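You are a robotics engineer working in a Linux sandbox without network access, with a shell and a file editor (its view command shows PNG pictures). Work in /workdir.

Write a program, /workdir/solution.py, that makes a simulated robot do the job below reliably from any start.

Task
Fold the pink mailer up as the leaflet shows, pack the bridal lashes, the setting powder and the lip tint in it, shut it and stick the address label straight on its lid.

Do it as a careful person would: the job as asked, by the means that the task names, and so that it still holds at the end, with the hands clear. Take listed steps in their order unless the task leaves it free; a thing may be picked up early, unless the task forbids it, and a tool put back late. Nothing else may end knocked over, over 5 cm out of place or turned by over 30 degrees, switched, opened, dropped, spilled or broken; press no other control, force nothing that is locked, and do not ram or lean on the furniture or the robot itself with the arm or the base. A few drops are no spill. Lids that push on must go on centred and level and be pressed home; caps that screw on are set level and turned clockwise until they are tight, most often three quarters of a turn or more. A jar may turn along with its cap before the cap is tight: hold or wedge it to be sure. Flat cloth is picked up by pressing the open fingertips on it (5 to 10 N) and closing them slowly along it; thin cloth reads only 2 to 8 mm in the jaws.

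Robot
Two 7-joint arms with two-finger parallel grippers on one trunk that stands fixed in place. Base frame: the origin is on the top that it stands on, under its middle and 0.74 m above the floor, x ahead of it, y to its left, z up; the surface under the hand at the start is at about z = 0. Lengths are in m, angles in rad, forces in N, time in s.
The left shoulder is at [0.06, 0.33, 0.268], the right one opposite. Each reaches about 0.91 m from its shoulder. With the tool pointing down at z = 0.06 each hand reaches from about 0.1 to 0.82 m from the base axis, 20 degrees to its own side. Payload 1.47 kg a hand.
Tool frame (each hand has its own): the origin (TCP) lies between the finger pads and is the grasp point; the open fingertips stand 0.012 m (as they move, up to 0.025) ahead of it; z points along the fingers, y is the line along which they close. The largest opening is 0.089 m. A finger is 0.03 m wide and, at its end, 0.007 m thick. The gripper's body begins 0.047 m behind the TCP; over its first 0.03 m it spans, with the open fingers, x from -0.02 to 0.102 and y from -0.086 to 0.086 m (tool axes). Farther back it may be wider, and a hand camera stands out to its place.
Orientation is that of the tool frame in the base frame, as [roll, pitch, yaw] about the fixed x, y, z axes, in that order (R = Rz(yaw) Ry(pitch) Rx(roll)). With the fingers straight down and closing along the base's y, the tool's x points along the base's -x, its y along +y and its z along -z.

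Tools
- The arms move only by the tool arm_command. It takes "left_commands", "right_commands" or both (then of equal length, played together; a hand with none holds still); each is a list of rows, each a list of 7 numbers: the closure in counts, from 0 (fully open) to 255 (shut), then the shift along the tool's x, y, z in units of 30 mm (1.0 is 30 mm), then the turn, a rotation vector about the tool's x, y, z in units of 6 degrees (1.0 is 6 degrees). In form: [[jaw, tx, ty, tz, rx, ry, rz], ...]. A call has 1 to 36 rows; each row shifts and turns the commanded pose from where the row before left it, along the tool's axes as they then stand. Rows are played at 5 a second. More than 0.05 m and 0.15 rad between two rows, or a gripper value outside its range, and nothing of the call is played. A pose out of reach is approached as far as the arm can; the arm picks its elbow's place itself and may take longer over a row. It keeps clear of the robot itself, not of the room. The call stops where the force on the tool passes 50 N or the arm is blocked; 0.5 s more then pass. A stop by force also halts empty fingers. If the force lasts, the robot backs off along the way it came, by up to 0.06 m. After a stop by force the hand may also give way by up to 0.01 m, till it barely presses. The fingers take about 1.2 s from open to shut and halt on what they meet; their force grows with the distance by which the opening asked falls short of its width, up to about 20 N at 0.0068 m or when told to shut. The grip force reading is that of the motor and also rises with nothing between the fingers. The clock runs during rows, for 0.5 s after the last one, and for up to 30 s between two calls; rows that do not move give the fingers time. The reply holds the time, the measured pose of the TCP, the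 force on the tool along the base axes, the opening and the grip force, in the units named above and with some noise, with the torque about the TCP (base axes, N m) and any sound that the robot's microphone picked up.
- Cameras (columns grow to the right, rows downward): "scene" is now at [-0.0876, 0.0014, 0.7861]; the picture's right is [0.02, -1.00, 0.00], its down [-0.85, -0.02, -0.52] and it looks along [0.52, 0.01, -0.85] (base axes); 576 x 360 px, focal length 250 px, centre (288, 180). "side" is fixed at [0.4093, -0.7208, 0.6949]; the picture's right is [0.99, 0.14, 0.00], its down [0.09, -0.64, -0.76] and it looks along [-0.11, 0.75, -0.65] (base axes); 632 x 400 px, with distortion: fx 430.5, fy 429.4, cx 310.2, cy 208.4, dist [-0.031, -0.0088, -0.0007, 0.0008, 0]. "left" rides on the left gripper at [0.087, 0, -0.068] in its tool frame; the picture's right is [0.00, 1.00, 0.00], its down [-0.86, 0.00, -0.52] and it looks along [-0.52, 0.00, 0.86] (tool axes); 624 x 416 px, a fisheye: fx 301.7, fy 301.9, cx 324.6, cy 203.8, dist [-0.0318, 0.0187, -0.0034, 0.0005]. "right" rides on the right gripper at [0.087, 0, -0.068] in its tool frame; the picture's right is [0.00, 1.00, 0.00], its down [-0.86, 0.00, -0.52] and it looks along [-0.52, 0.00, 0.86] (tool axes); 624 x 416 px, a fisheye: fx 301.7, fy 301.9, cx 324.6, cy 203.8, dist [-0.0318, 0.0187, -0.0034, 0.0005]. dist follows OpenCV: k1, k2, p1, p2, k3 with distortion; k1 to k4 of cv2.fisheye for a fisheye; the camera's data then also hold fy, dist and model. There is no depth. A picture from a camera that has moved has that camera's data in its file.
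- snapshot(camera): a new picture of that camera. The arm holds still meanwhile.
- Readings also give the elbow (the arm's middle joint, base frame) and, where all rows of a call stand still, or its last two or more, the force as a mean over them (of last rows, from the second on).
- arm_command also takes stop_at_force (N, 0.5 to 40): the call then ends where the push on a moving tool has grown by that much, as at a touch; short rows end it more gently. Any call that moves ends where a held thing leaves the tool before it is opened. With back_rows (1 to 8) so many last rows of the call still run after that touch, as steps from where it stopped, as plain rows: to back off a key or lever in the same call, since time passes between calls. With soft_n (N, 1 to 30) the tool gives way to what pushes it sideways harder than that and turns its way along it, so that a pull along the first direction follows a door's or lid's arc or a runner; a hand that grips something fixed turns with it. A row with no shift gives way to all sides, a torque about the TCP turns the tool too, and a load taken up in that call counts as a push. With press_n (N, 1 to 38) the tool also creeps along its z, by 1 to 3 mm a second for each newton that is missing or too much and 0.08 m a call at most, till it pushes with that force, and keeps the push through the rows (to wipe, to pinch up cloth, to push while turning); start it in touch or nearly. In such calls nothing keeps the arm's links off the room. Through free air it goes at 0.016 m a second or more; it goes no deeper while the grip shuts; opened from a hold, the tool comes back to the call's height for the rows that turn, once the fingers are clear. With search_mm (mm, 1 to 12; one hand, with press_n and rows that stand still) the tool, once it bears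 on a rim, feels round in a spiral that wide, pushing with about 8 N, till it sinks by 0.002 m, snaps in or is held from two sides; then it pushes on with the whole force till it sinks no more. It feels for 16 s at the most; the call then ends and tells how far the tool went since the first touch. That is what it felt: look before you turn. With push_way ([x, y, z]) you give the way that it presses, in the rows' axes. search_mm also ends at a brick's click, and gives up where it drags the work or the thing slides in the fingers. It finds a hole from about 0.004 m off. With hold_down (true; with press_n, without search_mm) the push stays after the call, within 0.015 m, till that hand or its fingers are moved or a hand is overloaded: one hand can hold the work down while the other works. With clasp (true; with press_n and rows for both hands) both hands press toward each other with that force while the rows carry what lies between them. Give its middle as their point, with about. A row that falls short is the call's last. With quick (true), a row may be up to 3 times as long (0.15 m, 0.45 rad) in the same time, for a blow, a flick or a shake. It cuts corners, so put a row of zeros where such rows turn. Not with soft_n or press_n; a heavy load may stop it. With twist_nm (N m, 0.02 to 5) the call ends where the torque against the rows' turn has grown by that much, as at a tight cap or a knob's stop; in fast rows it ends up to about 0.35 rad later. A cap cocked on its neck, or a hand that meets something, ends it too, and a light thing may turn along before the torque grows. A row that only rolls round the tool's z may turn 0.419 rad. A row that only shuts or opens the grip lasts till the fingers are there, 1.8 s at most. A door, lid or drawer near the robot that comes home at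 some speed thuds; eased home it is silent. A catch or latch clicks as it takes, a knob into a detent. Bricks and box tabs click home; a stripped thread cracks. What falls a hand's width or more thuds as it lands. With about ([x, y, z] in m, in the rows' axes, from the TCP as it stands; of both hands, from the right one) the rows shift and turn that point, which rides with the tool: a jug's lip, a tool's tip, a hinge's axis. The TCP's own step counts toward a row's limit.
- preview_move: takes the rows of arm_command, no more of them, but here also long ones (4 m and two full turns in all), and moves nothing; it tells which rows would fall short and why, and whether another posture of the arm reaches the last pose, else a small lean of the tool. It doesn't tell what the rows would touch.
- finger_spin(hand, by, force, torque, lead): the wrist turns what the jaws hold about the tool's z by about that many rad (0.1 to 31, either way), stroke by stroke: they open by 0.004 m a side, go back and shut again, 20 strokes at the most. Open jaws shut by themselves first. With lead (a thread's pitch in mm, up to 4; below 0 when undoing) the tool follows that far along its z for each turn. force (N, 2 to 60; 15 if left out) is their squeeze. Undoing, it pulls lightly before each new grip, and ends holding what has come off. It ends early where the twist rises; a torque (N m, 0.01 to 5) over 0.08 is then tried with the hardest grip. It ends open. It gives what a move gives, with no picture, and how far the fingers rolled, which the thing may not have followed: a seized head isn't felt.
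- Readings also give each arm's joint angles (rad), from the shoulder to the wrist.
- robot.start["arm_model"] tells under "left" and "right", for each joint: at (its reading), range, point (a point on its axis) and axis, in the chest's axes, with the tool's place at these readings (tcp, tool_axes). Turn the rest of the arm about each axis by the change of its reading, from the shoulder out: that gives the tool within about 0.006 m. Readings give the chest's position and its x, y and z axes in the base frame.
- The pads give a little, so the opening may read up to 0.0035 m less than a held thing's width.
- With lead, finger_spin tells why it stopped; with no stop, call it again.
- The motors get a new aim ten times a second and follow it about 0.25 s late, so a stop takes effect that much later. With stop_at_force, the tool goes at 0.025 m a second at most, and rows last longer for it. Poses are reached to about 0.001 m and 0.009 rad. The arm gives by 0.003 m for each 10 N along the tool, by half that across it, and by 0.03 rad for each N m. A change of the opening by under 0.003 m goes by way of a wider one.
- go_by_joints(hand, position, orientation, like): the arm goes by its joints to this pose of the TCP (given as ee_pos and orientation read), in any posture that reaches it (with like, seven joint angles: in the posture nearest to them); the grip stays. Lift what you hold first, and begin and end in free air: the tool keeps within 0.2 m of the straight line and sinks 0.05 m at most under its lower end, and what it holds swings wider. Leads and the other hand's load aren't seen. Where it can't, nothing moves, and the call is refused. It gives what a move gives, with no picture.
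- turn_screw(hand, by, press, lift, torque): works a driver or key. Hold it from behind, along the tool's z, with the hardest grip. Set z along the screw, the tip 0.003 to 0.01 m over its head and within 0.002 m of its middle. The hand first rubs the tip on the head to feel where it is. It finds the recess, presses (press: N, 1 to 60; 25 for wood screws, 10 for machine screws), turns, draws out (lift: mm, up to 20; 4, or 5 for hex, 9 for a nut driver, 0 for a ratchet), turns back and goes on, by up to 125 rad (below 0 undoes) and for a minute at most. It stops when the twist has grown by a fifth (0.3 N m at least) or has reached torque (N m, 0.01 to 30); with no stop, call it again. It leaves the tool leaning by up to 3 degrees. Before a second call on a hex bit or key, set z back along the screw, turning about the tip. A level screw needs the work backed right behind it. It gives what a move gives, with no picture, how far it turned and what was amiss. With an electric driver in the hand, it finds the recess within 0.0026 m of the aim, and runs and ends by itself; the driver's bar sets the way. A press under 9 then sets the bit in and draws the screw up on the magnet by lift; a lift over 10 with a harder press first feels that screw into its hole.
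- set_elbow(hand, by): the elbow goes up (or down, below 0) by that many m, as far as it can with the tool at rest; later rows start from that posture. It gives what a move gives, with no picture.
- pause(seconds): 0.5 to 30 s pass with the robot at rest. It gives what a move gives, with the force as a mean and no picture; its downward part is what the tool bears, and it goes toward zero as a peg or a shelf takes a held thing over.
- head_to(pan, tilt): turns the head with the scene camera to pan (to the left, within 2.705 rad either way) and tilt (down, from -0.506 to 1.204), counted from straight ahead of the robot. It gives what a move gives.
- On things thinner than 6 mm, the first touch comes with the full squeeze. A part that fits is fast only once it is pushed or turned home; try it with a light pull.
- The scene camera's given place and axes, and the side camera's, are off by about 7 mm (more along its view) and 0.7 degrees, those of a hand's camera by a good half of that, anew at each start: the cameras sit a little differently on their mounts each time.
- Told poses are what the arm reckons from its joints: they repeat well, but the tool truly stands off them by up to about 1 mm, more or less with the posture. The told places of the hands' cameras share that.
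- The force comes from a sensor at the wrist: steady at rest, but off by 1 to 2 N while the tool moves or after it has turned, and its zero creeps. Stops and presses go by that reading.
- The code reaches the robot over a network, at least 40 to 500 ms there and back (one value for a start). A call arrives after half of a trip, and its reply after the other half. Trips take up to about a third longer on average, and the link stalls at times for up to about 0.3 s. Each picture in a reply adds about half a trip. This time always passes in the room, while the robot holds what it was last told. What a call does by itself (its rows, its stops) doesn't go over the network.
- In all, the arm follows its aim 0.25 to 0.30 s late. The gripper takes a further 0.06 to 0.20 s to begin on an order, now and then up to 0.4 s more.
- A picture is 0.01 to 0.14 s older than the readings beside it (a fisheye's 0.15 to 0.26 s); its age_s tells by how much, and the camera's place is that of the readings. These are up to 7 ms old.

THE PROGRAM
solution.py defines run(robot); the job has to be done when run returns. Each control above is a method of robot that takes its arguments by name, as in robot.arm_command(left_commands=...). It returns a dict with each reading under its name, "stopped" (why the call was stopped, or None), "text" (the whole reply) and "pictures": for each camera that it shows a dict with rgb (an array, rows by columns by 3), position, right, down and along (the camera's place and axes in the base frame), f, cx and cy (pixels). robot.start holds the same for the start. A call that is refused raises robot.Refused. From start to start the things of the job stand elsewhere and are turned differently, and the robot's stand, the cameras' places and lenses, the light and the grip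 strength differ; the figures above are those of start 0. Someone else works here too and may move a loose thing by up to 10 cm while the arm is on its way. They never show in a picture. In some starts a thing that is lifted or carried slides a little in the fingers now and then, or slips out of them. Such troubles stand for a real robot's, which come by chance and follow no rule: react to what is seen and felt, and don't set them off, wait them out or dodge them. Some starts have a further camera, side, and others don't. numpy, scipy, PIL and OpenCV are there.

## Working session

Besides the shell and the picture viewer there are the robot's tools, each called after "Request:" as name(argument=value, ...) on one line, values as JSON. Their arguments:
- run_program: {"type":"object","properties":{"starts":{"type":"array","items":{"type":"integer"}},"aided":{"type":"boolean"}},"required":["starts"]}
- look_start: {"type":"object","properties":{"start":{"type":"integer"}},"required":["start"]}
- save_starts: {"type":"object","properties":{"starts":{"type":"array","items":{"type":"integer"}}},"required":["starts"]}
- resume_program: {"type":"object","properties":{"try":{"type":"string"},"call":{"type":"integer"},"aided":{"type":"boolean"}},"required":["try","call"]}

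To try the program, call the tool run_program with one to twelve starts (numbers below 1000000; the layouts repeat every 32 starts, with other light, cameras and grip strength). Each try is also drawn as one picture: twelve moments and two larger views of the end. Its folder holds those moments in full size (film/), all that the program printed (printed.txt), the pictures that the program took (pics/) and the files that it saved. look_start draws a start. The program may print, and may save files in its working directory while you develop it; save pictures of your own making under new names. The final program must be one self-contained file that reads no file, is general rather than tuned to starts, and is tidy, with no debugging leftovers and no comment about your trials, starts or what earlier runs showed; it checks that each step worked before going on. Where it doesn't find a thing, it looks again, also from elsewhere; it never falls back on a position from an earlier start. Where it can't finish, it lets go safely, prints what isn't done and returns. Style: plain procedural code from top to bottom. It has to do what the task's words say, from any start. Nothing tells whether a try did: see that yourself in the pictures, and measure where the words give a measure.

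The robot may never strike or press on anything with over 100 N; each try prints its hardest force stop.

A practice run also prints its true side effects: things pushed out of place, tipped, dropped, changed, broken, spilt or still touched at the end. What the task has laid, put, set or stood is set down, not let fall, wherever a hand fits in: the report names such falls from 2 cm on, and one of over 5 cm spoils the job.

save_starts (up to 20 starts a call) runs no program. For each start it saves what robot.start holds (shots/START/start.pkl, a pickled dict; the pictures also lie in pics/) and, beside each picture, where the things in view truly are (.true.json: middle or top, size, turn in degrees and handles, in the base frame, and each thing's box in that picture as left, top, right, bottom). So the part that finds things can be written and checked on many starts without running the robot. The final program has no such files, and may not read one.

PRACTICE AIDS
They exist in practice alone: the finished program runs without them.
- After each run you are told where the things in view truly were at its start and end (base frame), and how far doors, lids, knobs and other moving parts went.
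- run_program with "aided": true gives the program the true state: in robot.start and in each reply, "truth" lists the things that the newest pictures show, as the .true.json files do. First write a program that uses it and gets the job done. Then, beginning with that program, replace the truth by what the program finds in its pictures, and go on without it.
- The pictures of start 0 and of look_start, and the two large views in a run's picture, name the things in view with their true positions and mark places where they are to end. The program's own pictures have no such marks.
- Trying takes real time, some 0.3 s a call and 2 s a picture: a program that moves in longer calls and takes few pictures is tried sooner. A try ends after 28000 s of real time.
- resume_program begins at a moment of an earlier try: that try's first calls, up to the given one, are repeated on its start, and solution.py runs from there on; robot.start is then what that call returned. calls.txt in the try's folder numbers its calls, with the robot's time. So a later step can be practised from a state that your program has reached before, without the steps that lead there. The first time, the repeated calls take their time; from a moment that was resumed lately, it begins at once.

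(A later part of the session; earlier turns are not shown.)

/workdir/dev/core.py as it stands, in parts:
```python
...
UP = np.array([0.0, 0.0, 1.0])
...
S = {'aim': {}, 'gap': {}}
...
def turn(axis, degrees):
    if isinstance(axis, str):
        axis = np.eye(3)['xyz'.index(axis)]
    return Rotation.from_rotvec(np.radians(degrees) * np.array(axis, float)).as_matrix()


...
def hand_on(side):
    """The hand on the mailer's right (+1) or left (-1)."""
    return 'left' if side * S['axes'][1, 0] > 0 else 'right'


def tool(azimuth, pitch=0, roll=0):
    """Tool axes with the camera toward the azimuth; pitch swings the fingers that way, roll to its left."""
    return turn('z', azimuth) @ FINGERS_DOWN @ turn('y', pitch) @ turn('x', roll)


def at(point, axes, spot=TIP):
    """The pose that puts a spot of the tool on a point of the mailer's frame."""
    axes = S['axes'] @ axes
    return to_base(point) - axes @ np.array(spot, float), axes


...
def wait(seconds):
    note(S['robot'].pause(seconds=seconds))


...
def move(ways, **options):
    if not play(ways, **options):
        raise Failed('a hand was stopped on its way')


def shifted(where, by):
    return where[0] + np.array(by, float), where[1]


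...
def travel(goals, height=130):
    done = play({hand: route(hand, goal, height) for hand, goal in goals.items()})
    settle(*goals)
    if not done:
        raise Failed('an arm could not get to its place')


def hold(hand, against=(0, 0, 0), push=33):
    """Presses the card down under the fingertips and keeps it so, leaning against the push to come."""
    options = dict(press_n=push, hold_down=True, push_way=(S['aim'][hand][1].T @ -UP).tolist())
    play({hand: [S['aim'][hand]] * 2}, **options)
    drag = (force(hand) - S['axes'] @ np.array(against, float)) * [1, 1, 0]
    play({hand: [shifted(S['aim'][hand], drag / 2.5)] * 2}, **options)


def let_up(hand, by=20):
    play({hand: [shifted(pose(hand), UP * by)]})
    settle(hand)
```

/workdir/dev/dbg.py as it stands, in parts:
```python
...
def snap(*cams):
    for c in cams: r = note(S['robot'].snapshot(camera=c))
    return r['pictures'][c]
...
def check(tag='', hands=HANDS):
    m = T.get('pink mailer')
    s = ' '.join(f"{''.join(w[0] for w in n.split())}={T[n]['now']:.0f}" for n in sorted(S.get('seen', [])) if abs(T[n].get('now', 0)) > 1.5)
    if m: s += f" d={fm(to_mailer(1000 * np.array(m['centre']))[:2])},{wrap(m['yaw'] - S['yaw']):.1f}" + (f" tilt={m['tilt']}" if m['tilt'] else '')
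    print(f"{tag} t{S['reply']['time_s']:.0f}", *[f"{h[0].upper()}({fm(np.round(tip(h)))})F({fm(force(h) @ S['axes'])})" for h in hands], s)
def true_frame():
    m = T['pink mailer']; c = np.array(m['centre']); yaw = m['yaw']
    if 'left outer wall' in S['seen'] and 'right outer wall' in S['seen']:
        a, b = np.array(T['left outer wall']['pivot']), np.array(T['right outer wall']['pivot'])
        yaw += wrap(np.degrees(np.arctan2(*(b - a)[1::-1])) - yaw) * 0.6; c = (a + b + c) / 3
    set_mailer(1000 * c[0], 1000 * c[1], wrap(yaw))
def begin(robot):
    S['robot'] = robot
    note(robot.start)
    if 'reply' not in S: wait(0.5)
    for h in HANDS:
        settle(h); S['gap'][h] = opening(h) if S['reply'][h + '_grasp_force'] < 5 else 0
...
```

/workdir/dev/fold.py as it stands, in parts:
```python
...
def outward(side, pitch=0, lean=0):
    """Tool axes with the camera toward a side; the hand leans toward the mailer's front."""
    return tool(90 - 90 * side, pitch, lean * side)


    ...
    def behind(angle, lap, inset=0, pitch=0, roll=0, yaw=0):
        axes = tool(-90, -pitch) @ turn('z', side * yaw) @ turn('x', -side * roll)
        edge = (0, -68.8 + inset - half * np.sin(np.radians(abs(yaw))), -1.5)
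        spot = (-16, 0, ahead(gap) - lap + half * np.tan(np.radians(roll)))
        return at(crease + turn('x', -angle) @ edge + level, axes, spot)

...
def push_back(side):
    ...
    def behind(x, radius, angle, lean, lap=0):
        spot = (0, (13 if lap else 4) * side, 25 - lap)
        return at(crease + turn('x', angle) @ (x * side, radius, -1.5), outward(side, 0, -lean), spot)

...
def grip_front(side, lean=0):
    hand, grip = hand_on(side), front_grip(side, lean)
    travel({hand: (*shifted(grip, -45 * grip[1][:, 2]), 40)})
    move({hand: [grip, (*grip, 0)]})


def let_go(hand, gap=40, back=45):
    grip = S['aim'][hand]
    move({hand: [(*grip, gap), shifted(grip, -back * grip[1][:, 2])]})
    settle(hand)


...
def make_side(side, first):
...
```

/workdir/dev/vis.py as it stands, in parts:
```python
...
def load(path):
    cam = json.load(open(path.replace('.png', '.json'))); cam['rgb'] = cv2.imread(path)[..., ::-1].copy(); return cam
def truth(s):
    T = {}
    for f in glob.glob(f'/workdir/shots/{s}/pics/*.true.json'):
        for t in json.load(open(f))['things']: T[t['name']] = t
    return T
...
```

```bash
cd /workdir && cat dev/fold.py && cat dev/dbg.py && cat dev/e1.py && cat dev/e2.py && cat dev/mk.sh
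```

```text
# ---------------------------------------------------------------- folding

def outward(side, pitch=0, lean=0):
    """Tool axes with the camera toward a side; the hand leans toward the mailer's front."""
    return tool(90 - 90 * side, pitch, lean * side)


def touch_table(hand, where):
    """Feels for the table under a pose and tells how much higher it lies."""
    nudge(hand, -11 * UP, step=2, stop_at_force=5)
    return pose(hand)[0][2] - where[0][2]


def raise_front(side=1):
    holder, worker = hand_on(side), hand_on(-side)
    travel({holder: (*at((55 * side, 22, 6), tool(-90)), 0)})
    hold(holder, (0, 3, 0))
    gap, rise = 44, 8
    half, crease, level = gap / 2 + 2.3, np.array([-45 * side, -51.5, 1.5]), np.zeros(3)

    def behind(angle, lap, inset=0, pitch=0, roll=0, yaw=0):
        axes = tool(-90, -pitch) @ turn('z', side * yaw) @ turn('x', -side * roll)
        edge = (0, -68.8 + inset - half * np.sin(np.radians(abs(yaw))), -1.5)
        spot = (-16, 0, ahead(gap) - lap + half * np.tan(np.radians(roll)))
        return at(crease + turn('x', -angle) @ edge + level, axes, spot)

    beside = behind(0, 0, -5, yaw=3)
    travel({worker: (*shifted(beside, 5 * UP), gap)})
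    level[2] = touch_table(worker, beside) + 0.4
    move({worker: [behind(0, 0, -1, yaw=3)]})
    roll, lifted = np.degrees(np.arcsin(rise / 2 / half)), np.degrees(rise / 68.8)
    way = [behind(0, 0, yaw=3)] * 4 + [behind(0, 0, roll=roll * k, yaw=3) for k in (0.5, 1)]
    way += [behind(0, 0, roll=roll, yaw=yaw) for yaw in (0, -3, -3)]
    way += [behind(lifted * (1 + k), rise, roll=roll * (1 - k), yaw=-3) for k in (0.5, 1)]
    way += [behind(angle, rise) for angle in np.linspace(2 * lifted, 35, 7)[1:]]
    move({worker: way}, press_n=7, push_way=[-1, 0, 0])
    way = [behind(a, 8 + (a - 35) / 6, pitch=(a - 35) / 2.5) for a in (45, 60, 75, 90)]
    way += [behind(a, 0, 17, 25) for a in (105, 120, 132, 142)]
    move({worker: way})
    snap('side', 'scene'); check('front max')
    wait(7)
    move({worker: way[-2::-1]})
    let_up(holder)
    settle(worker)


def raise_back(side=1):
    holder, worker = hand_on(-side), hand_on(side)
    travel({holder: (*at((-10 * side, -30, 6), tool(-90, -20), (16, 0, 25)), 0)})
    hold(holder, (0, -3, 0))
    crease, level = np.array([0, 51.5, 1.5]), np.zeros(3)

    def astride(angle, gap, flex=0):
        wall, lid = turn('x', angle), turn('x', angle + flex)
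        point = crease + wall @ (0, 68.9, 0) + lid @ (103 * side, 47.5, -1.5)
        return at(point + level, lid @ outward(side), (-16, 0, ahead(gap)))

    travel({worker: (*shifted(astride(0, 83), 6 * UP), 83)})
    level[2] = touch_table(worker, astride(0, 83))
    for angles, rest in (((0, 1, 3, 6, 10, 15, 20, 26), 9), ((0, 5, 10, 17, 24, 32, 40, 48, 54), 24)):
        move({worker: [shifted(astride(0, 83), -UP), (*shifted(astride(0, 83), UP), 0)]})
        gap = opening(worker)
        print(gap, force(worker), level)
        stepwise({worker: [astride(a, gap, min(8, 0.6 * a)) for a in angles]})
        wait(1.5)
        way = [astride(a, gap, min(8, 0.3 * (a - rest))) for a in np.linspace(angles[-1], rest, 5)]
        move({worker: way + [(*way[-1], 83)] * 2})
        snap('side'); check('rest')
    push_back(side)


def push_back(side):
    holder, worker = hand_on(-side), hand_on(side)
    crease = np.array([0, 51.5, 1.5])

    def behind(x, radius, angle, lean, lap=0):
        spot = (0, (13 if lap else 4) * side, 25 - lap)
        return at(crease + turn('x', angle) @ (x * side, radius, -1.5), outward(side, 0, -lean), spot)

    start = behind(106, 170, 26, 8, 25)
    move({worker: [shifted(S['aim'][worker], -55 * S['aim'][worker][1][:, 2]), (*shifted(start, 85 * UP), 0), start]})
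    way = [behind(106, 158, a, lean, 25) for a, lean in ((30, 8), (37, 8), (45, 10), (55, 16), (66, 24), (78, 32), (90, 40))]
    way += [behind(*p) for p in ((70, 105, 91, 42), (40, 75, 93, 42), (15, 52, 97, 42), (15, 48, 110, 42), (15, 46, 125, 42), (15, 44, 140, 42), (15, 44, 150, 40), (15, 44, 158, 38))]
    move({worker: way})
    snap('side'); check('back max')
    wait(8)
    move({worker: [behind(*p) for p in ((15, 44, 140, 42), (15, 46, 120, 42), (15, 48, 90, 42), (15, 55, 55, 42), (30, 95, 16, 38), (80, 150, 10, 18),
                                        (135, 150, 10, 0))]})
    let_up(holder)
    settle(worker)


def carry(hand, x, y, yaw):
    """Slides the mailer, which the hand grips, to a new place."""
    position, axes = S['aim'][hand]
    spot, attitude = to_mailer(position), S['axes'].T @ axes
    start = np.r_[S['origin'][:2], S['yaw']]
    way = []
    for share in np.linspace(0, 1, 9)[1:]:
        set_mailer(*(start + share * (np.array([x, y, yaw]) - start)))
        way.append(at(spot, attitude, (0, 0, 0)))
    return move({hand: way})


def front_grip(side, lean, tilt=0, far=0):
    """The pose of a hand on the front wall, with the mailer tilted up about the end on that hand's side."""
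    axes, end = turn('x', lean) @ outward(side, -20), far * side
    tip = turn('y', tilt * side)
    return at((end, -51.5, 1.5) + tip @ (turn('x', lean) @ (-end, 0, 38)), tip @ axes)


def grip_front(side, lean=0):
    hand, grip = hand_on(side), front_grip(side, lean)
    travel({hand: (*shifted(grip, -45 * grip[1][:, 2]), 40)})
    move({hand: [grip, (*grip, 0)]})


def let_go(hand, gap=40, back=45):
    grip = S['aim'][hand]
    move({hand: [(*grip, gap), shifted(grip, -back * grip[1][:, 2])]})
    settle(hand)


def park(side, height=200):
    travel({hand_on(side): at((260 * side, -20, height), outward(side))}, height)


def fold_ears(side, slack):
    worker = hand_on(side)

    def behind(wall, angle, reach=37, clear=0):
        b = np.radians(angle)
        give = np.interp(angle, (0, 90, 170), (0, 1.5, 5)) * slack * (wall > 0)
        off = 1.5 + (5 if wall > 0 else 8) * abs(np.cos(b)) + clear
        point = (side * (90 + reach * np.cos(b) + off * np.sin(b)), wall * (51.5 - reach * np.sin(b) + off * np.cos(b) + give),
                 np.interp(angle, (60, 150), (22, 17)))
        lean = np.interp(angle, (30, 150), (0, 25 if wall > 0 else -10))
        return at(point, outward(side, np.interp(angle, (60, 150), (-25, -15)), lean), (-16, 0, 25))

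    travel({worker: (*shifted(behind(1, 0, 58, 16), S['axes'] @ [20 * side, -60, 0]), 0)}, 100)
    for wall in (1, -1):
        way = [behind(wall, 0, 58, 16), behind(wall, 0, 37, 16)] + [behind(wall, a) for a in (0, 30, 60, 90, 120, 145, 160, 170)]
        move({worker: way})
        snap(worker); check('ear')
        wait(3)
        move({worker: [behind(wall, a) for a in (150, 120, 90, 60)] + [behind(wall, 30, 70)]})


def right_back_wall(side, upto):
    worker = hand_on(side)
    way = [at((106 * side, y, z), outward(side, 0, -lean), (0, 13 * side, 0))
           for y, z, lean in ((180, 110, 8), (150, 122, 8), (120, 140, 12), (90, 152, 20), (upto, 156, 25))]
    travel({worker: (*way[0], 0)}, 230)
    move({worker: way})
    snap('side', 'scene'); check('pushed')
    return way[-2:0:-1]


def roll_side(side, far):
    holder, worker = hand_on(-side), hand_on(side)
    tilt = np.degrees(np.arcsin(65 / (far + 93.3)))

    def under(share, angle, clear=0):
        t, a = np.radians((tilt * share, angle))
        edge = (side * ((far + 93.3) * np.cos(t) - far + 143 * np.cos(a) + clear), -5, (far + 93.3) * np.sin(t) + 143 * np.sin(a))
        return at(edge, tool(-90, 0, -20 * side), (0, 13 * side, -10))

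    def over(x, z, gap, lean):
        return (*at((side * x, -12, z), tool(-90, 0, -lean * side), (0, gap / 2 * side, ahead(gap))), gap)

    travel({worker: (*shifted(under(1, tilt - 4, 25), 70 * UP), 0)}, 230)
    move({holder: [front_grip(-side, 10 * (far > 100)), front_grip(-side, 10 * (far > 100), tilt, far)]})
    move({worker: [under(1, tilt - 4, 25), under(1, tilt - 4, 5)]})
    steps = ((1, tilt + 4, 10), (1, 30, 10), (0.67, 37, 10), (0.33, 45, 10), (0, 55, 10), (0, 65, 5), (0, 76, 0), (0, 88, 0))
    move({worker: [under(*step[:2]) for step in steps],
          holder: [front_grip(-side, lean * (far > 100), tilt * share, far) for share, _, lean in steps]})
    snap(worker); check('up')
    move({worker: [over(90, 108, 15, 20), over(78, 104, 30, 20), over(66, 96, 40, 20), over(59, 84, 40, 20), over(58, 70, 40, 20),
                   over(57, 55, 40, 15), over(56, 42, 40, 8), over(62, 33, 33, 0), over(70, 30, 25, 0), over(78, 32, 17, 0), over(81.5, 32, 12, 0)]})
    snap(worker); check('near'); print(opening(worker))
    for k in range(1, 7):
        move({worker: [over(81.5 + k, 32 - 1.3 * k, 12, 0)]})
        snap(worker); print([round(T[('left ' if side < 0 else 'right ') + n]['now'], 1) for n in ('outer wall', 'wall top', 'inner wall')], end='')
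    move({worker: [over(90, 24, 0, 0)] * 3 + [over(90, z, 0, 0) for z in (22, 20, 18, 16, 16)]})
    print(opening(worker)); snap(worker); check('drawn')
    move({worker: [over(81.5, 20, 12, 0)] * 3})
    snap(worker); check('eased')
    let_go(worker, 30, 60)
    snap(worker); check('rel')


def press_tab(side):
    worker = hand_on(side)
    travel({worker: (*at((88 * side, -5, 77), tool(-90)), 0)}, 230)
    move({worker: [S['aim'][worker]] * 8}, press_n=14)
    let_up(worker)
    snap(worker); check('pressed')


def make_side(side, first):
    park(side)
    grip_front(-side)
    fold_ears(side, first)
    if first:
        move({hand_on(side): right_back_wall(side, 60)})
    roll_side(side, 236.4 if first else 94.8)
    if first:
        move({hand_on(side): right_back_wall(side, 60)})
    press_tab(side)
    let_go(hand_on(-side))

np.set_printoptions(suppress=True, precision=1, linewidth=170)
T = {}; WATCH = ['back wall', 'lid', 'left lid wing']
def note(reply):
    if 'left_ee_pos' in reply:
        S['reply'] = reply
        odd = [l for l in reply['text'].split('\n') if ('out of reach' in l or 'limit' in l or 'blocked' in l or 'sound' in l or 'click' in l or 'left the' in l) ]
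        if odd: print('   !', ' | '.join(odd)[:260])
    if reply.get('truth'):
        S['seen'] = [t['name'].replace('pink mailer ', '') for t in reply['truth']]
        for t in reply['truth']: T[t['name'].replace('pink mailer ', '')] = t
    return reply
def snap(*cams):
    for c in cams: r = note(S['robot'].snapshot(camera=c))
    return r['pictures'][c]
def tip(h, spot=TIP):
    p, R = pose(h)
    return to_mailer(p + R @ np.array(spot, float))
def fm(v): return ','.join(f'{x:.1f}'.rstrip('0').rstrip('.') for x in v)
def check(tag='', hands=HANDS):
    m = T.get('pink mailer')
    s = ' '.join(f"{''.join(w[0] for w in n.split())}={T[n]['now']:.0f}" for n in sorted(S.get('seen', [])) if abs(T[n].get('now', 0)) > 1.5)
    if m: s += f" d={fm(to_mailer(1000 * np.array(m['centre']))[:2])},{wrap(m['yaw'] - S['yaw']):.1f}" + (f" tilt={m['tilt']}" if m['tilt'] else '')
    print(f"{tag} t{S['reply']['time_s']:.0f}", *[f"{h[0].upper()}({fm(np.round(tip(h)))})F({fm(force(h) @ S['axes'])})" for h in hands], s)
def true_frame():
    m = T['pink mailer']; c = np.array(m['centre']); yaw = m['yaw']
    if 'left outer wall' in S['seen'] and 'right outer wall' in S['seen']:
        a, b = np.array(T['left outer wall']['pivot']), np.array(T['right outer wall']['pivot'])
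        yaw += wrap(np.degrees(np.arctan2(*(b - a)[1::-1])) - yaw) * 0.6; c = (a + b + c) / 3
    set_mailer(1000 * c[0], 1000 * c[1], wrap(yaw))
def begin(robot):
    S['robot'] = robot
    note(robot.start)
    if 'reply' not in S: wait(0.5)
    for h in HANDS:
        settle(h); S['gap'][h] = opening(h) if S['reply'][h + '_grasp_force'] < 5 else 0
def stepwise(ways, cam='side', **options):
    for k in range(max(len(w) for w in ways.values())):
        ok = play({h: [w[k]] for h, w in ways.items()}, **options)
        if cam: snap(cam)
        print(fm(force(list(ways)[0]) @ S['axes']), round(opening(list(ways)[0]), 1), [round(T[n]['now']) for n in WATCH if n in T], end=' | ')
        if not ok: raise Failed('stop')
def run(robot):
    try: trial(robot)
    except Failed as e:
        import traceback; print('FAILED', e, [f'{f.name}:{f.lineno}' for f in traceback.extract_tb(e.__traceback__)][1:]); snap('scene'); check('at fail')

def trial(robot):
    begin(robot); true_frame()
    raise_front(); snap('scene'); check('front'); true_frame()
    park(-1)
    grip_front(1); carry(hand_on(1), 365, 60, 90); let_go(hand_on(1)); snap('scene'); true_frame()
    raise_back(-1); snap('side', 'scene'); check('back'); true_frame()
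    make_side(-1, 1); snap('side', 'scene'); check('side1'); true_frame()

def trial(robot):
    begin(robot); snap('scene'); true_frame()
    raise_back(-1); snap('side', 'scene'); check('back'); true_frame()
    if T['back wall']['now'] > 60:
        make_side(-1, 1); snap('side', 'scene'); check('side1'); true_frame()
cd /workdir; cat dev/core.py dev/fold.py dev/dbg.py dev/${1:-e1}.py > solution.py; python3 -m py_compile solution.py
```

View /workdir/start0/pics/000_side.png

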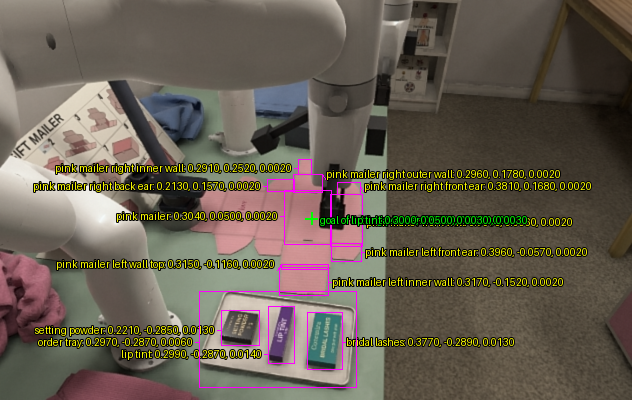

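View /workdir/start0/pics/000_scene.png

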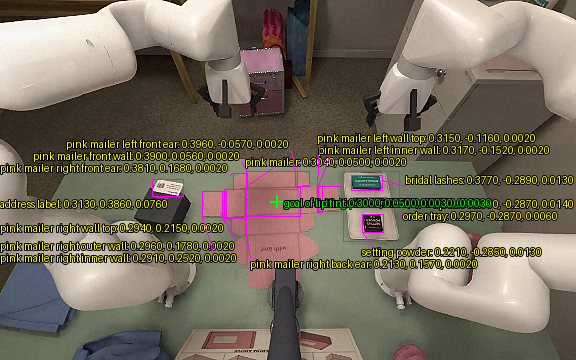

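```bash
cd /workdir && cat dev/vis.py && cat tmp/grid.py && ls && ls shots/0 shots/0/pics && python3 -c "
import json
d=json.load(open('shots/0/pics/'+[f for f in __import__('os').listdir('shots/0/pics') if 'scene' in f and 'true' in f][0]))
for t in d['things']: print({k:v for k,v in t.items() if k!='box'})
" | cut -c1-260; nproc
```

```text
import numpy as np, cv2, json, glob, pickle
def project(cam, P):
    d = np.asarray(P, float) - cam['position']
    x, y, z = d @ np.array(cam['right']), d @ np.array(cam['down']), d @ np.array(cam['along'])
    if cam.get('model') == 'fisheye':
        r = np.hypot(x, y) + 1e-12
        t = np.arctan2(r, z); k = cam['dist']
        s = t * (1 + k[0]*t**2 + k[1]*t**4 + k[2]*t**6 + k[3]*t**8) / r
        u, v = x*s, y*s
    else:
        z = np.maximum(z, 1e-3); u, v = x/z, y/z
        if 'dist' in cam:
            k1,k2,p1,p2,k3 = cam['dist']; r2 = np.minimum(u*u+v*v, 2); g = 1+k1*r2+k2*r2**2+k3*r2**3
            u, v = u*g+2*p1*u*v+p2*(r2+2*u*u), v*g+p1*(r2+2*v*v)+2*p2*u*v
    return np.stack([cam['f']*u+cam['cx'], cam.get('fy', cam['f'])*v+cam['cy']], -1)
def load(path):
    cam = json.load(open(path.replace('.png', '.json'))); cam['rgb'] = cv2.imread(path)[..., ::-1].copy(); return cam
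def truth(s):
    T = {}
    for f in glob.glob(f'/workdir/shots/{s}/pics/*.true.json'):
        for t in json.load(open(f))['things']: T[t['name']] = t
    return T
def rect(cam, c, yaw, xr, yr, z, px):
    a = np.radians(yaw)
    X, Y = np.meshgrid(np.arange(xr[0], xr[1], 1/px), np.arange(yr[1], yr[0], -1/px))
    P = np.stack([c[0]+(X*np.cos(a)-Y*np.sin(a))/1000, c[1]+(X*np.sin(a)+Y*np.cos(a))/1000, X*0+z/1000], -1)
    uv = project(cam, P).astype(np.float32)
    return cv2.remap(cam['rgb'], uv[..., 0], uv[..., 1], cv2.INTER_CUBIC)
from scipy.ndimage import map_coordinates, gaussian_filter1d
from scipy.optimize import least_squares
from scipy.spatial.transform import Rotation as Rot
def moved(cam, x):
    c = dict(cam); A = np.array([cam['right'], cam['down'], cam['along']]).T
    c['position'] = np.array(cam['position']) + A @ x[:3] / 1000
    c['right'], c['down'], c['along'] = (A @ Rot.from_rotvec(np.radians(x[3:])).as_matrix()).T
    return c
def edges(cam, P, N, reach):
    im = cam['rgb'].astype(np.float32); g = im[..., 0] - im[..., 1]
    t = np.linspace(-reach, reach, 41)
    uv = project(cam, P[:, None] + N[:, None] * t[:, None] / 1000)
    v = map_coordinates(g, [uv[..., 1], uv[..., 0]], order=1, mode='nearest')
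    hi, lo = np.median(v[:, :8], 1), np.median(v[:, -8:], 1)
    u = np.clip((v - lo[:, None]) / np.maximum(hi - lo, 1)[:, None], 0, 1)
    pos = -reach + (np.clip((u - 0.3) / 0.55, 0, 1).sum(1) - 0.5) * (t[1] - t[0])
    ok = (hi > 25) & (lo < 0)
    return pos, ok
import sys,cv2,numpy as np
# usage: grid.py out cols scale rot files...
out,cols,sc,rot=sys.argv[1],int(sys.argv[2]),float(sys.argv[3]),int(sys.argv[4])
ims=[]
for f in sys.argv[5:]:
    im=cv2.imread(f)
    if rot: im=im[::-1,::-1].copy()
    im=cv2.resize(im,None,fx=sc,fy=sc,interpolation=cv2.INTER_CUBIC if sc>1 else cv2.INTER_AREA)
    cv2.putText(im,f.split('/')[-1][:-4],(4,14),0,0.5,(0,255,255),1)
    ims.append(im)
H=max(i.shape[0] for i in ims);W=max(i.shape[1] for i in ims)
rows=(len(ims)+cols-1)//cols
M=np.zeros((rows*H,cols*W,3),np.uint8)
for k,i in enumerate(ims): M[k//cols*H:k//cols*H+i.shape[0],k%cols*W:k%cols*W+i.shape[1]]=i
cv2.imwrite(out,M)
__pycache__
dev
pics
runs
shots
solution.py
start0
tmp
shots/0:
pics
start.pkl

shots/0/pics:
000_left.json
000_left.png
000_left.true.json
000_right.json
000_right.png
000_right.true.json
000_scene.json
000_scene.png
000_scene.true.json
000_side.json
000_side.png
000_side.true.json
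{'name': 'pink mailer', 'centre': [0.304, 0.05, 0.002], 'size': [0.186, 0.103, 0.003], 'yaw': 94.0, 'tilt': 0, 'foot_top_z': [0.0, 0.003]}
{'name': 'bridal lashes', 'centre': [0.377, -0.289, 0.013], 'size': [0.1, 0.05, 0.017], 'yaw': 89.0, 'tilt': 0, 'foot_top_z': [0.004, 0.021]}
{'name': 'pink mailer inside', 'top': [0.3, 0.05, 0.003], 'size': [0.142, 0.076], 'yaw': 94.0}
{'name': 'setting powder', 'centre': [0.221, -0.285, 0.013], 'size': [0.056, 0.056, 0.017], 'yaw': 89.0, 'tilt': 0, 'foot_top_z': [0.004, 0.021]}
{'name': 'lip tint', 'centre': [0.299, -0.287, 0.014], 'size': [0.105, 0.024, 0.019], 'yaw': 89.0, 'tilt': 0, 'foot_top_z': [0.004, 0.023]}
{'name': 'address label', 'centre': [0.313, 0.386, 0.076], 'size': [0.089, 0.044, 0.0], 'yaw': 79.0, 'tilt': 0, 'foot_top_z': [0.075, 0.076]}
{'name': 'pink mailer right front ear', 'centre': [0.381, 0.168, 0.002], 'handles': [[0.377, 0.184, 0.002]], 'moves': 'turns', 'axis': [1.0, 0.06, 0.0], 'pivot': [0.385, 0.145, 0.002], 'now': -0.0, 'shut_open': [90.0, 0.0]}
{'name': 'pink mailer front wall', 'centre': [0.39, 0.056, 0.002], 'moves': 'turns', 'axis': [0.06, -1.0, 0.0], 'pivot': [0.356, 0.053, 0.002], 'now': 0.0, 'shut_open': [90.0, 0.0]}
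{'name': 'pink mailer right outer wall', 'centre': [0.296, 0.178, 0.002], 'moves': 'turns', 'axis': [1.0, 0.06, 0.0], 'pivot': [0.298, 0.143, 0.002], 'now': -0.0, 'shut_open': [90.0, 0.0]}
{'name': 'order tray', 'centre': [0.297, -0.287, 0.006], 'size': [0.16, 0.26, 0.011], 'yaw': 89.0, 'tilt': 0, 'foot_top_z': [0.0, 0.011]}
{'name': 'pink mailer right wall top', 'centre': [0.294, 0.215, 0.002], 'moves': 'turns', 'axis': [1.0, 0.06, 0.0], 'pivot': [0.294, 0.212, 0.002], 'now': -0.0, 'shut_open': [90.0, 0.0]}
{'name': 'pink mailer left inner wall', 'centre': [0.317, -0.152, 0.002], 'handles': [[0.319, -0.179, 0.002]], 'moves': 'turns', 'axis': [-1.0, -0.06, 0.0], 'pivot': [0.315, -0.119, 0.002], 'now': -0.0, 'shut_open': [90.0, 0.0]}
{'name': 'pink mailer right inner wall', 'centre': [0.291, 0.252, 0.002], 'handles': [[0.29, 0.279, 0.002]], 'moves': 'turns', 'axis': [1.0, 0.06, 0.0], 'pivot': [0.293, 0.219, 0.002], 'now': -0.0, 'shut_open': [90.0, 0.0]}
{'name': 'pink mailer left front ear', 'centre': [0.396, -0.057, 0.002], 'handles': [[0.393, -0.074, 0.002]], 'moves': 'turns', 'axis': [-1.0, -0.06, 0.0], 'pivot': [0.397, -0.034, 0.002], 'now': -0.0, 'shut_open': [90.0, 0.0]}
{'name': 'pink mailer left wall top', 'centre': [0.315, -0.116, 0.002], 'moves': 'turns', 'axis': [-1.0, -0.06, 0.0], 'pivot': [0.315, -0.112, 0.002], 'now': -0.0, 'shut_open': [90.0, 0.0]}
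{'name': 'pink mailer right back ear', 'centre': [0.213, 0.157, 0.002], 'handles': [[0.215, 0.174, 0.002]], 'moves': 'turns', 'axis': [1.0, 0.06, 0.0], 'pivot': [0.212, 0.134, 0.002], 'now': 0.0, 'shut_open': [90.0, 0.0]}
2
```

```bash
cd /workdir && python3 tmp/grid.py tmp/a.png 3 0.9 0 $(for s in 6 7 8 9 11 16 18 19 23 29; do echo shots/$s/pics/000_scene.png; done) $(ls shots/{6,7,8,9,11}/pics/000_side.png 2>/dev/null | head -2) && python3 -c "
import sys; sys.path.insert(0,'dev')
from vis import *
for s in range(32):
    T=truth(s)
    f=lambda n: (lambda t: '(%4d,%4d,%4d)'%(1000*t['centre'][0],1000*t['centre'][1],t['yaw']) if t else '-')(T.get(n))
    print(s, 'M',f('pink mailer'),'T',f('order tray'),'L',f('address label'), [ (n,f(n)) for n in T if 'centre' in T[n] and not any(k in n for k in ('mailer','tray','address','lashes','powder','tint'))])
"
```

```text
0 M ( 304,  50,  94) T ( 297,-287,  89) L ( 313, 386,  79) []
1 M ( 281, -53, 103) T - L ( 398, 292,  61) [('folded pyjama top', '(  78,-616,  89)')]
2 M ( 220, -11,  83) T ( 330,-397,   1) L ( 285, 375, 126) []
3 M ( 274,  45,  69) T ( 294,-288,  90) L ( 303, 414,  90) []
4 M ( 241, -79,  63) T - L ( 331, 326,  70) [('folded pyjama top', '(  28,-566,  89)')]
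5 M ( 275, -71,  62) T - L ( 407, 290,  94) [('folded pyjama top', '(  78,-616,  89)')]Traceback (most recent call last):
  File "<string>", line 7, in <module>
    print(s, 'M',f('pink mailer'),'T',f('order tray'),'L',f('address label'), [ (n,f(n)) for n in T if 'centre' in T[n] and not any(k in n for k in ('mailer','tray','address','lashes','powder','tint'))])
                                                                                   ~^^^
  File "<string>", line 6, in <lambda>
    f=lambda n: (lambda t: '(%4d,%4d,%4d)'%(1000*t['centre'][0],1000*t['centre'][1],t['yaw']) if t else '-')(T.get(n))
                ~~~~~~~~~~~~~~~~~~~~~~~~~~~~~~~~~~~~~~~~~~~~~~~~~~~~~~~~~~~~~~~~~~~~~~~~~~~~~~~~~~~~~~~~~~~~^^^^^^^^^^
  File "<string>", line 6, in <lambda>
    f=lambda n: (lambda t: '(%4d,%4d,%4d)'%(1000*t['centre'][0],1000*t['centre'][1],t['yaw']) if t else '-')(T.get(n))
                                                                                    ~^^^^^^^
KeyError: 'yaw'
```

View /workdir/tmp/a.png

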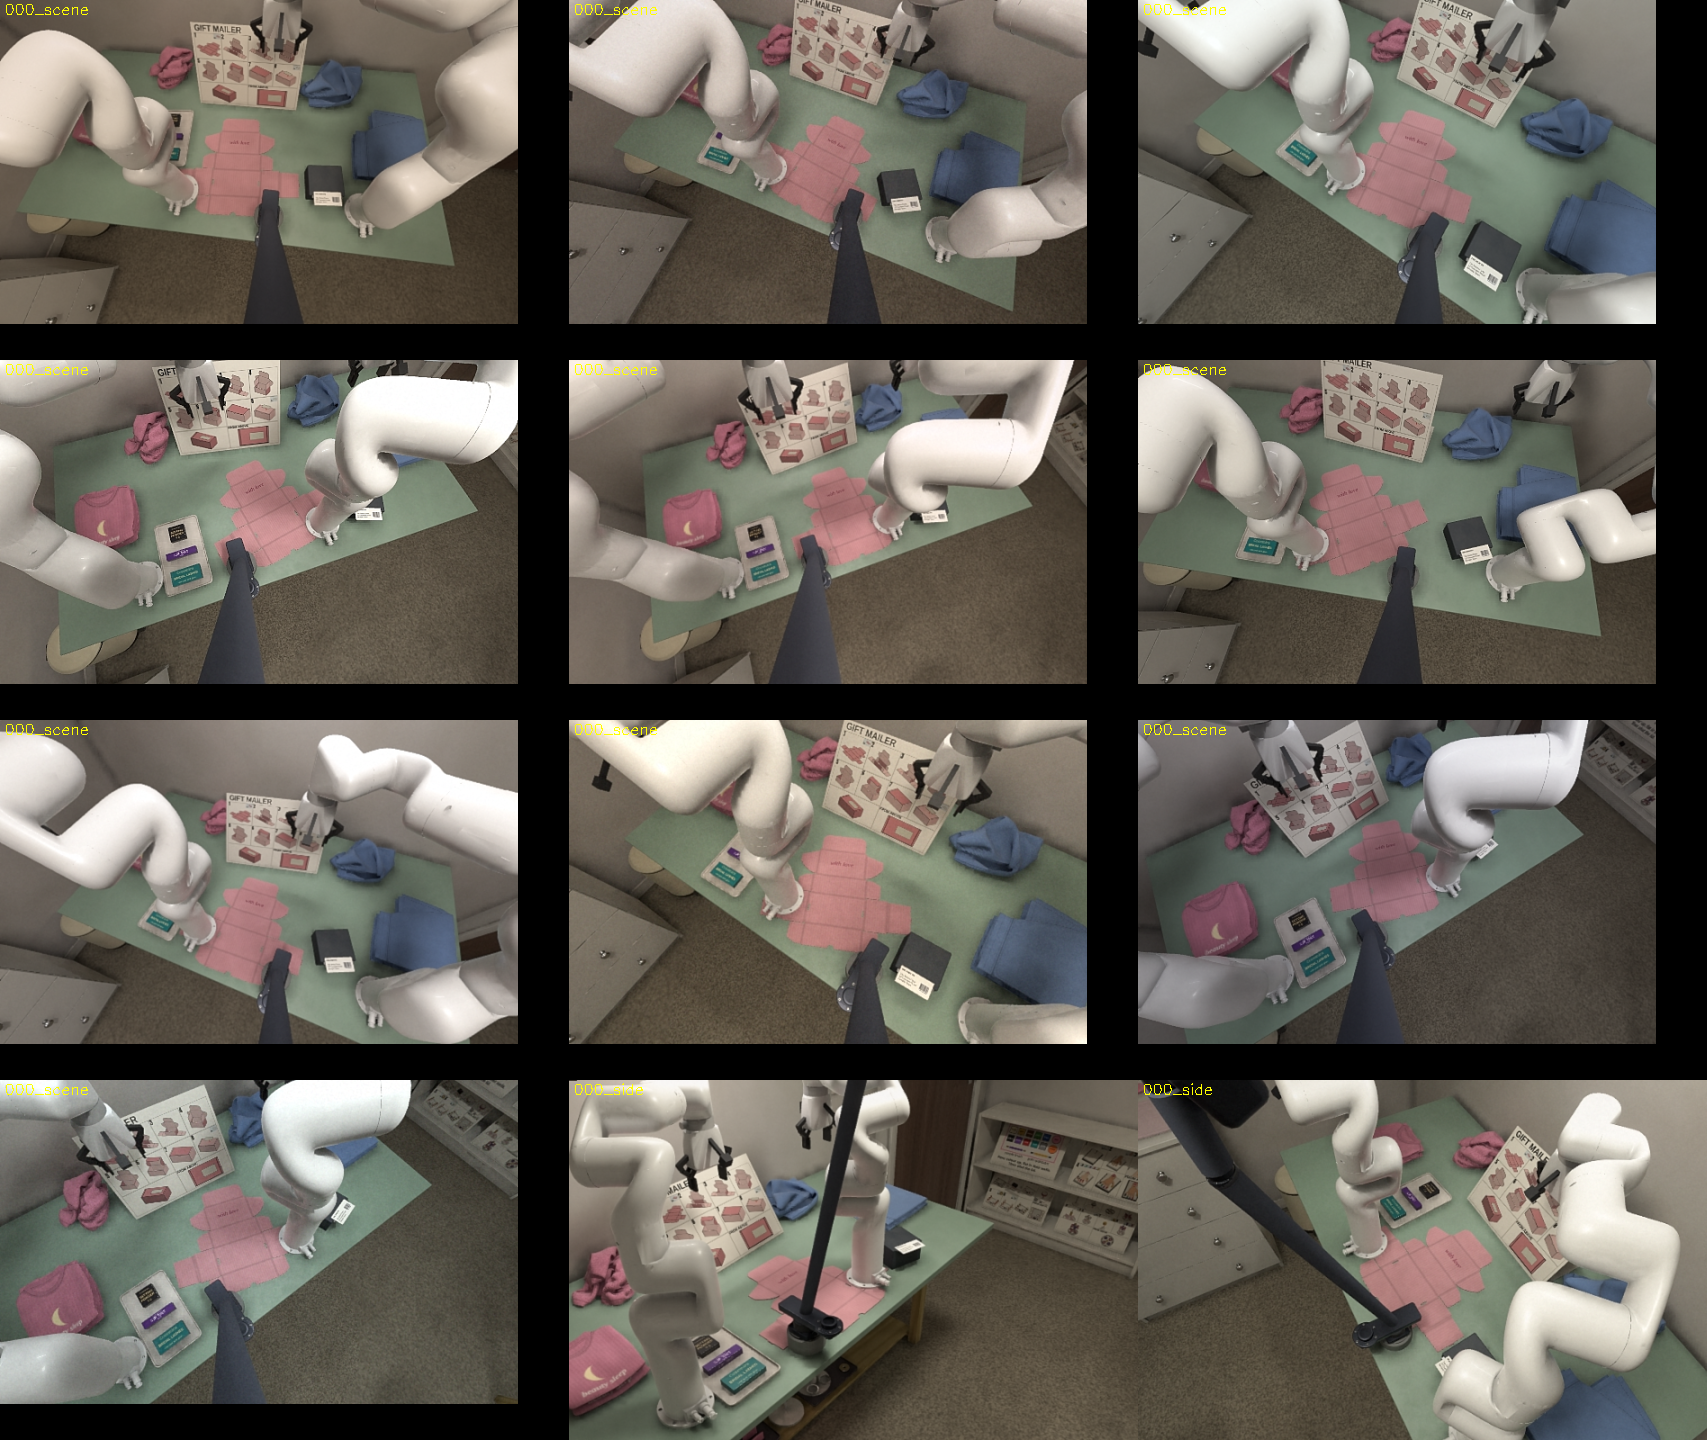

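```bash
cd /workdir
python3 - <<'E'
import re
s=open('dev/fold.py').read()
a=s.index('def raise_back'); b=s.index('def push_back')
s=s[:a]+'''def lever_back(side):
    """Creases the back wall by swinging the base up by its front wall, which the hand on that side grips."""
    lifter, holder = hand_on(side), hand_on(-side)
    travel({holder: (*at((-25 * side, 82, 6), outward(-side, -15, -8), (16, 0, 25)), 0)})
    hold(holder)

    def raised(angle):
        wall = turn('x', -0.55 * angle)
        return at((0, 51.5, 1.5) + turn('x', -angle) @ (0, -103, 0) + wall @ (0, 0, 38), wall @ outward(side, -20))

    move({lifter: [raised(a) for a in range(8, 65, 8)]})
    snap('side'); check('lever')
    wait(2)
    move({lifter: [raised(a) for a in (56, 48, 40, 30)]})
    let_up(holder, 90)
    move({lifter: [raised(a) for a in (20, 10, 0)]})
    snap('side'); check('levered')


'''+s[b:]
s=s.replace('''    start = behind(106, 170, 26, 8, 25)
    move({worker: [shifted(S['aim'][worker], -55 * S['aim'][worker][1][:, 2]), (*shifted(start, 85 * UP), 0), start]})
''','''    travel({worker: (*behind(106, 172, 26, 8, 25), 0)}, 170)
    travel({holder: (*at((-10 * side, -30, 6), tool(-90, -20), (16, 0, 25)), 0)})
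    hold(holder, (0, -3, 0))
''')
open('dev/fold.py','w').write(s)
open('dev/e2.py','w').write('''
def trial(robot):
    begin(robot); snap('scene'); true_frame()
    grip_front(1); lever_back(1); let_go(hand_on(1)); snap('side', 'scene'); check('free'); true_frame()
    push_back(-1); snap('side', 'scene'); check('back'); true_frame()
    if T['back wall']['now'] > 60:
        make_side(-1, 1); snap('side', 'scene'); check('side1'); true_frame()
''')
E
sh dev/mk.sh e2; ls runs | tail -4; sed -n 15,22p runs/039*/calls.txt | cut -c1-150
```

```text
038_start0
039_start0
040_start0
041_start0
15 41.1 s arm_command
16 45.0 s arm_command
17 47.6 s arm_command
18 49.9 s arm_command
19 51.7 s arm_command
20 51.9 s snapshot
21 56.1 s arm_command
22 57.2 s arm_command
```

Request:
resume_program(try="039_start0", call=19, aided=true)

```text
start 0: the program ran to its end; ended at 80 s after 19 calls; force stops 0; side effects: gift front is still touched; picture: runs/042_start0/film.png
truly, at the start (base frame, m): pink mailer middle [0.304, 0.05, 0.002], turned 94.0 degrees; bridal lashes middle [0.377, -0.289, 0.013], turned 89.0 degrees; pink mailer inside top [0.3, 0.05, 0.003], turned 94.0 degrees; setting powder middle [0.221, -0.285, 0.013], turned 89.0 degrees; lip tint middle [0.299, -0.287, 0.014], turned 89.0 degrees; address label middle [0.313, 0.386, 0.076], turned 79.0 degrees; pink mailer right front ear middle [0.381, 0.168, 0.002], turned to -0.0 degrees (shut 90.0, open 0.0); pink mailer front wall middle [0.39, 0.056, 0.002], turned to 0.0 degrees (shut 90.0, open 0.0); pink mailer right outer wall middle [0.296, 0.178, 0.002], turned to -0.0 degrees (shut 90.0, open 0.0); order tray middle [0.297, -0.287, 0.006], turned 89.0 degrees; pink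 mailer right wall top middle [0.294, 0.215, 0.002], turned to -0.0 degrees (shut 90.0, open 0.0); pink mailer left inner wall middle [0.317, -0.152, 0.002], turned to -0.0 degrees (shut 90.0, open 0.0); pink mailer right inner wall middle [0.291, 0.252, 0.002], turned to -0.0 degrees (shut 90.0, open 0.0); pink mailer left front ear middle [0.396, -0.057, 0.002], turned to -0.0 degrees (shut 90.0, open 0.0); pink mailer left wall top middle [0.315, -0.116, 0.002], turned to -0.0 degrees (shut 90.0, open 0.0); pink mailer right back ear middle [0.213, 0.157, 0.002], turned to 0.0 degrees (shut 90.0, open 0.0)
truly, at the end (base frame, m): pink mailer middle [0.367, 0.098, 0.014], turned 46.0 degrees; bridal lashes middle [0.377, -0.289, 0.013], turned 89.0 degrees; pink mailer inside top [0.364, 0.101, 0.015], turned 46.0 degrees; setting powder middle [0.221, -0.285, 0.013], turned 89.0 degrees; lip tint middle [0.299, -0.287, 0.014], turned 89.0 degrees; address label middle [0.313, 0.386, 0.076], turned 79.0 degrees; pink mailer front wall middle [0.402, 0.064, 0.061], turned to 77.8 degrees (shut 90.0, open 0.0); pink mailer left inner wall middle [0.226, -0.048, 0.015], turned to -0.0 degrees (shut 90.0, open 0.0); pink mailer left wall top middle [0.252, -0.021, 0.015], turned to -0.0 degrees (shut 90.0, open 0.0); pink mailer right front ear middle [0.484, 0.141, 0.06], turned to -10.5 degrees (shut 90.0, open 0.0); pink mailer left front ear middle [0.327, -0.02, 0.06], turned to -10.5 degrees (shut 90.0, open 0.0); pink mailer left outer wall middle [0.278, 0.006, 0.015], turned to 0.1 degrees (shut 90.0, open 0.0); pink mailer left back ear middle [0.23, 0.074, 0.008], turned to 0.4 degrees (shut 90.0, open 0.0); pink mailer back wall middle [0.307, 0.156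, 0.008], turned to 24.1 degrees (shut 90.0, open 0.0); pink mailer right outer wall middle [0.457, 0.189, 0.015], turned to 0.7 degrees (shut 90.0, open 0.0); pink mailer left lid wing middle [0.173, 0.137, 0.022], turned to 0.4 degrees (shut 90.0, open 0.0)
truly, parts that move: pink mailer right front ear turns from 90 (shut) to 0 (open) degrees: -0 at the start, -10.5 to -0 on the way, -10.5 at the end; pink mailer front wall turns from 90 (shut) to 0 (open) degrees: 0 at the start, 0 to 89.9 on the way, 77.8 at the end; pink mailer right outer wall turns from 90 (shut) to 0 (open) degrees: -0 at the start, -0 to 3.3 on the way, 0.7 at the end; pink mailer right wall top turns from 90 (shut) to 0 (open) degrees: -0 at the start, -0 to -0 on the way, -0 at the end; pink mailer left inner wall turns from 90 (shut) to 0 (open) degrees: -0 at the start, -0 to -0 on the way, -0 at the end; pink mailer right inner wall turns from 90 (shut) to 0 (open) degrees: -0 at the start, -0 to -0 on the way, -0 at the end; pink mailer left front ear turns from 90 (shut) to 0 (open) degrees: -0 at the start, -10.5 to -0 on the way, -10.5 at the end; pink mailer left wall top turns from 90 (shut) to 0 (open) degrees: -0 at the start, -0 to -0 on the way, -0 at the end
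lever t63 L(2,27,125)F(4.1,-1.9,-4.9) R(-8,81,8)F(-9.8,7.8,34.4) bw=63 fw=62 lbe=-2 lfe=-10 low=4 rfe=-10 d=0.6,28.3,0.2 tilt=63
levered t70 L(1,-51,39)F(1.7,0.6,-1.7) R(-14,86,92)F(1.2,1.3,-0.3) bw=27 fw=90 lfe=-10 rfe=-10 d=0.7,0.3,0.2
free t72 L(16,-51,81)F(1.8,0.4,-1.6) R(-14,86,92)F(1.1,1.4,-0.7) bw=26 fw=80 lfe=-10 rfe=-10 d=5.7,-7.6,1.2 tilt=26
   ! stopped in row 17 (left hand): the held thing left the tool; the commanded pose is now the measured one
FAILED an arm could not get to its place ['trial:450', 'push_back:269', 'travel:179']
at fail t79 L(11,-13,84)F(2.7,1.2,-4.1) R(-106,216,48)F(0.4,0.8,-0.4) bw=24 fw=78 lfe=-10 rfe=-10 d=31.1,6.1,-45.0 tilt=14
```

```bash
cd /workdir && ls runs/042_start0/pics | tr '\n' ' '; tail -22 runs/042_start0/calls.txt | tr '\n' ';'
```

```text
028_scene.json 028_scene.png 036_side.json 036_side.png 042_side.json 042_side.png 045_side.json 045_side.png 046_scene.json 046_scene.png 050_scene.json 050_scene.png 17 47.6 s arm_command;18 49.9 s arm_command;19 51.7 s arm_command;20 51.9 s snapshot;21 53.3 s arm_command;22 55.6 s arm_command;23 58.4 s arm_command;24 59.5 s arm_command;25 60.7 s arm_command;26 63.0 s arm_command;27 63.2 s snapshot;28 66.0 s pause;29 67.5 s arm_command;30 68.9 s arm_command;31 70.3 s arm_command;32 70.5 s snapshot;33 72.3 s arm_command;34 72.5 s snapshot;35 72.8 s snapshot;36 75.5 s arm_command;37 79.4 s arm_command;38 79.6 s snapshot;
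```

View /workdir/runs/042_start0/film.png

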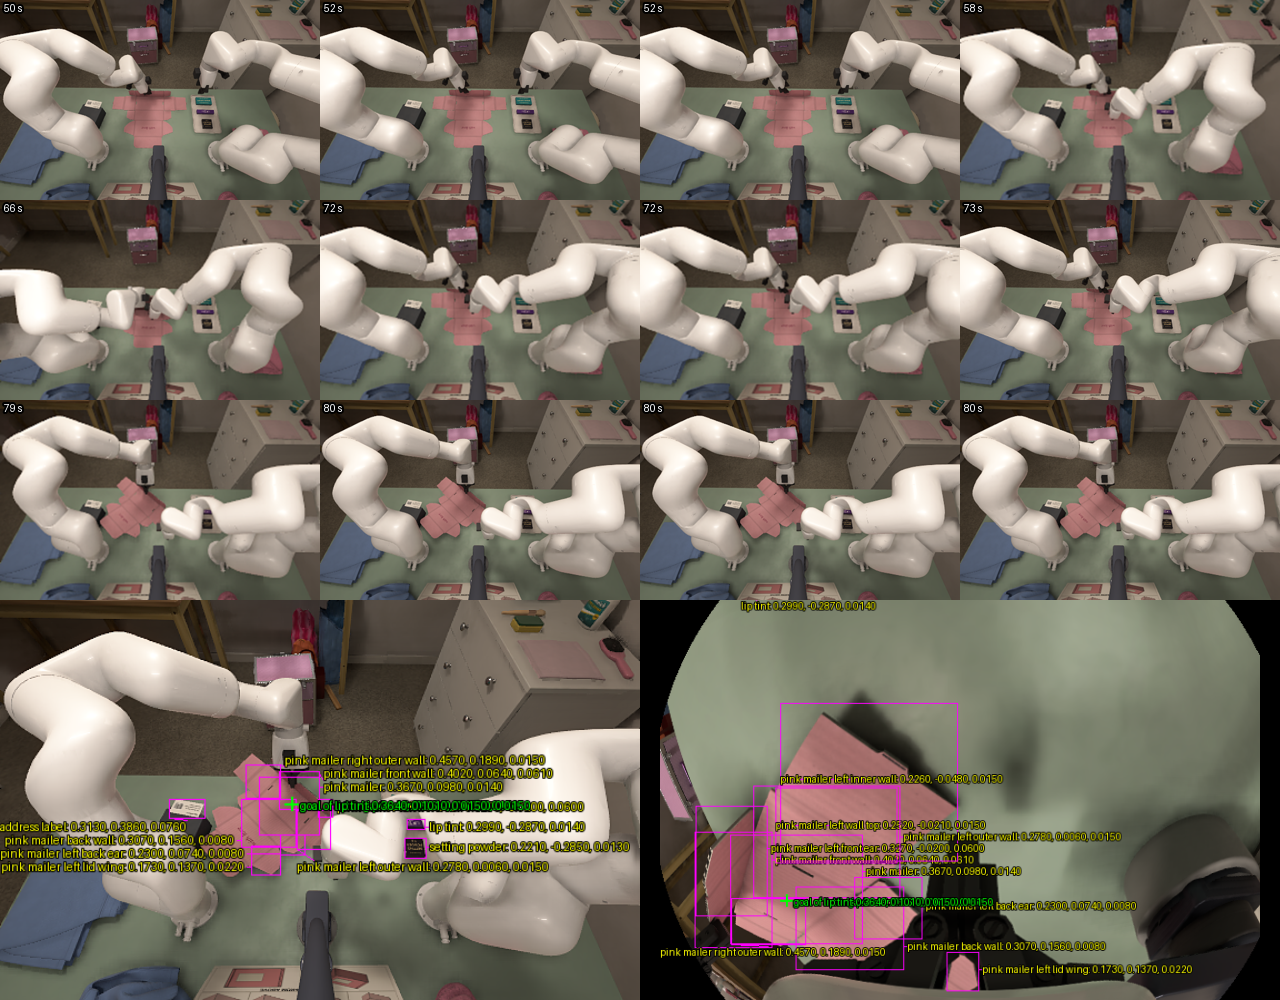

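```bash
cd /workdir
python3 - <<'E'
s=open('dev/fold.py').read()
s=s.replace("at((-25 * side, 82, 6), outward(-side, -15, -8), (16, 0, 25))","at((-40 * side, 100, 7), outward(-side, -15, -15), (16, 0, 25))")
s=s.replace("wall = turn('x', -0.55 * angle)","wall = turn('x', -0.48 * angle)")
s=s.replace("range(8, 65, 8)]})\n    snap('side'); check('lever')\n    wait(2)","range(10, 81, 10)]})\n    snap('side'); check('lever')\n    wait(5)")
s=s.replace("(56, 48, 40, 30)]})\n    let_up(holder, 90)\n    move({lifter: [raised(a) for a in (20, 10, 0)]})","(70, 58, 46)]})\n    let_up(holder, 140)\n    move({lifter: [raised(a) for a in (34, 22, 10, 0)]})")
s=s.replace("behind(106, 172, 26, 8, 25), 0)}, 170)","behind(106, 175, 37, 8, 25), 0)}, 200)")
s=s.replace("((30, 8), (37, 8), (45, 10), (55, 16)","((45, 10), (55, 16)")
open('dev/fold.py','w').write(s)
E
sh dev/mk.sh e2
```

```text
(no output)
```

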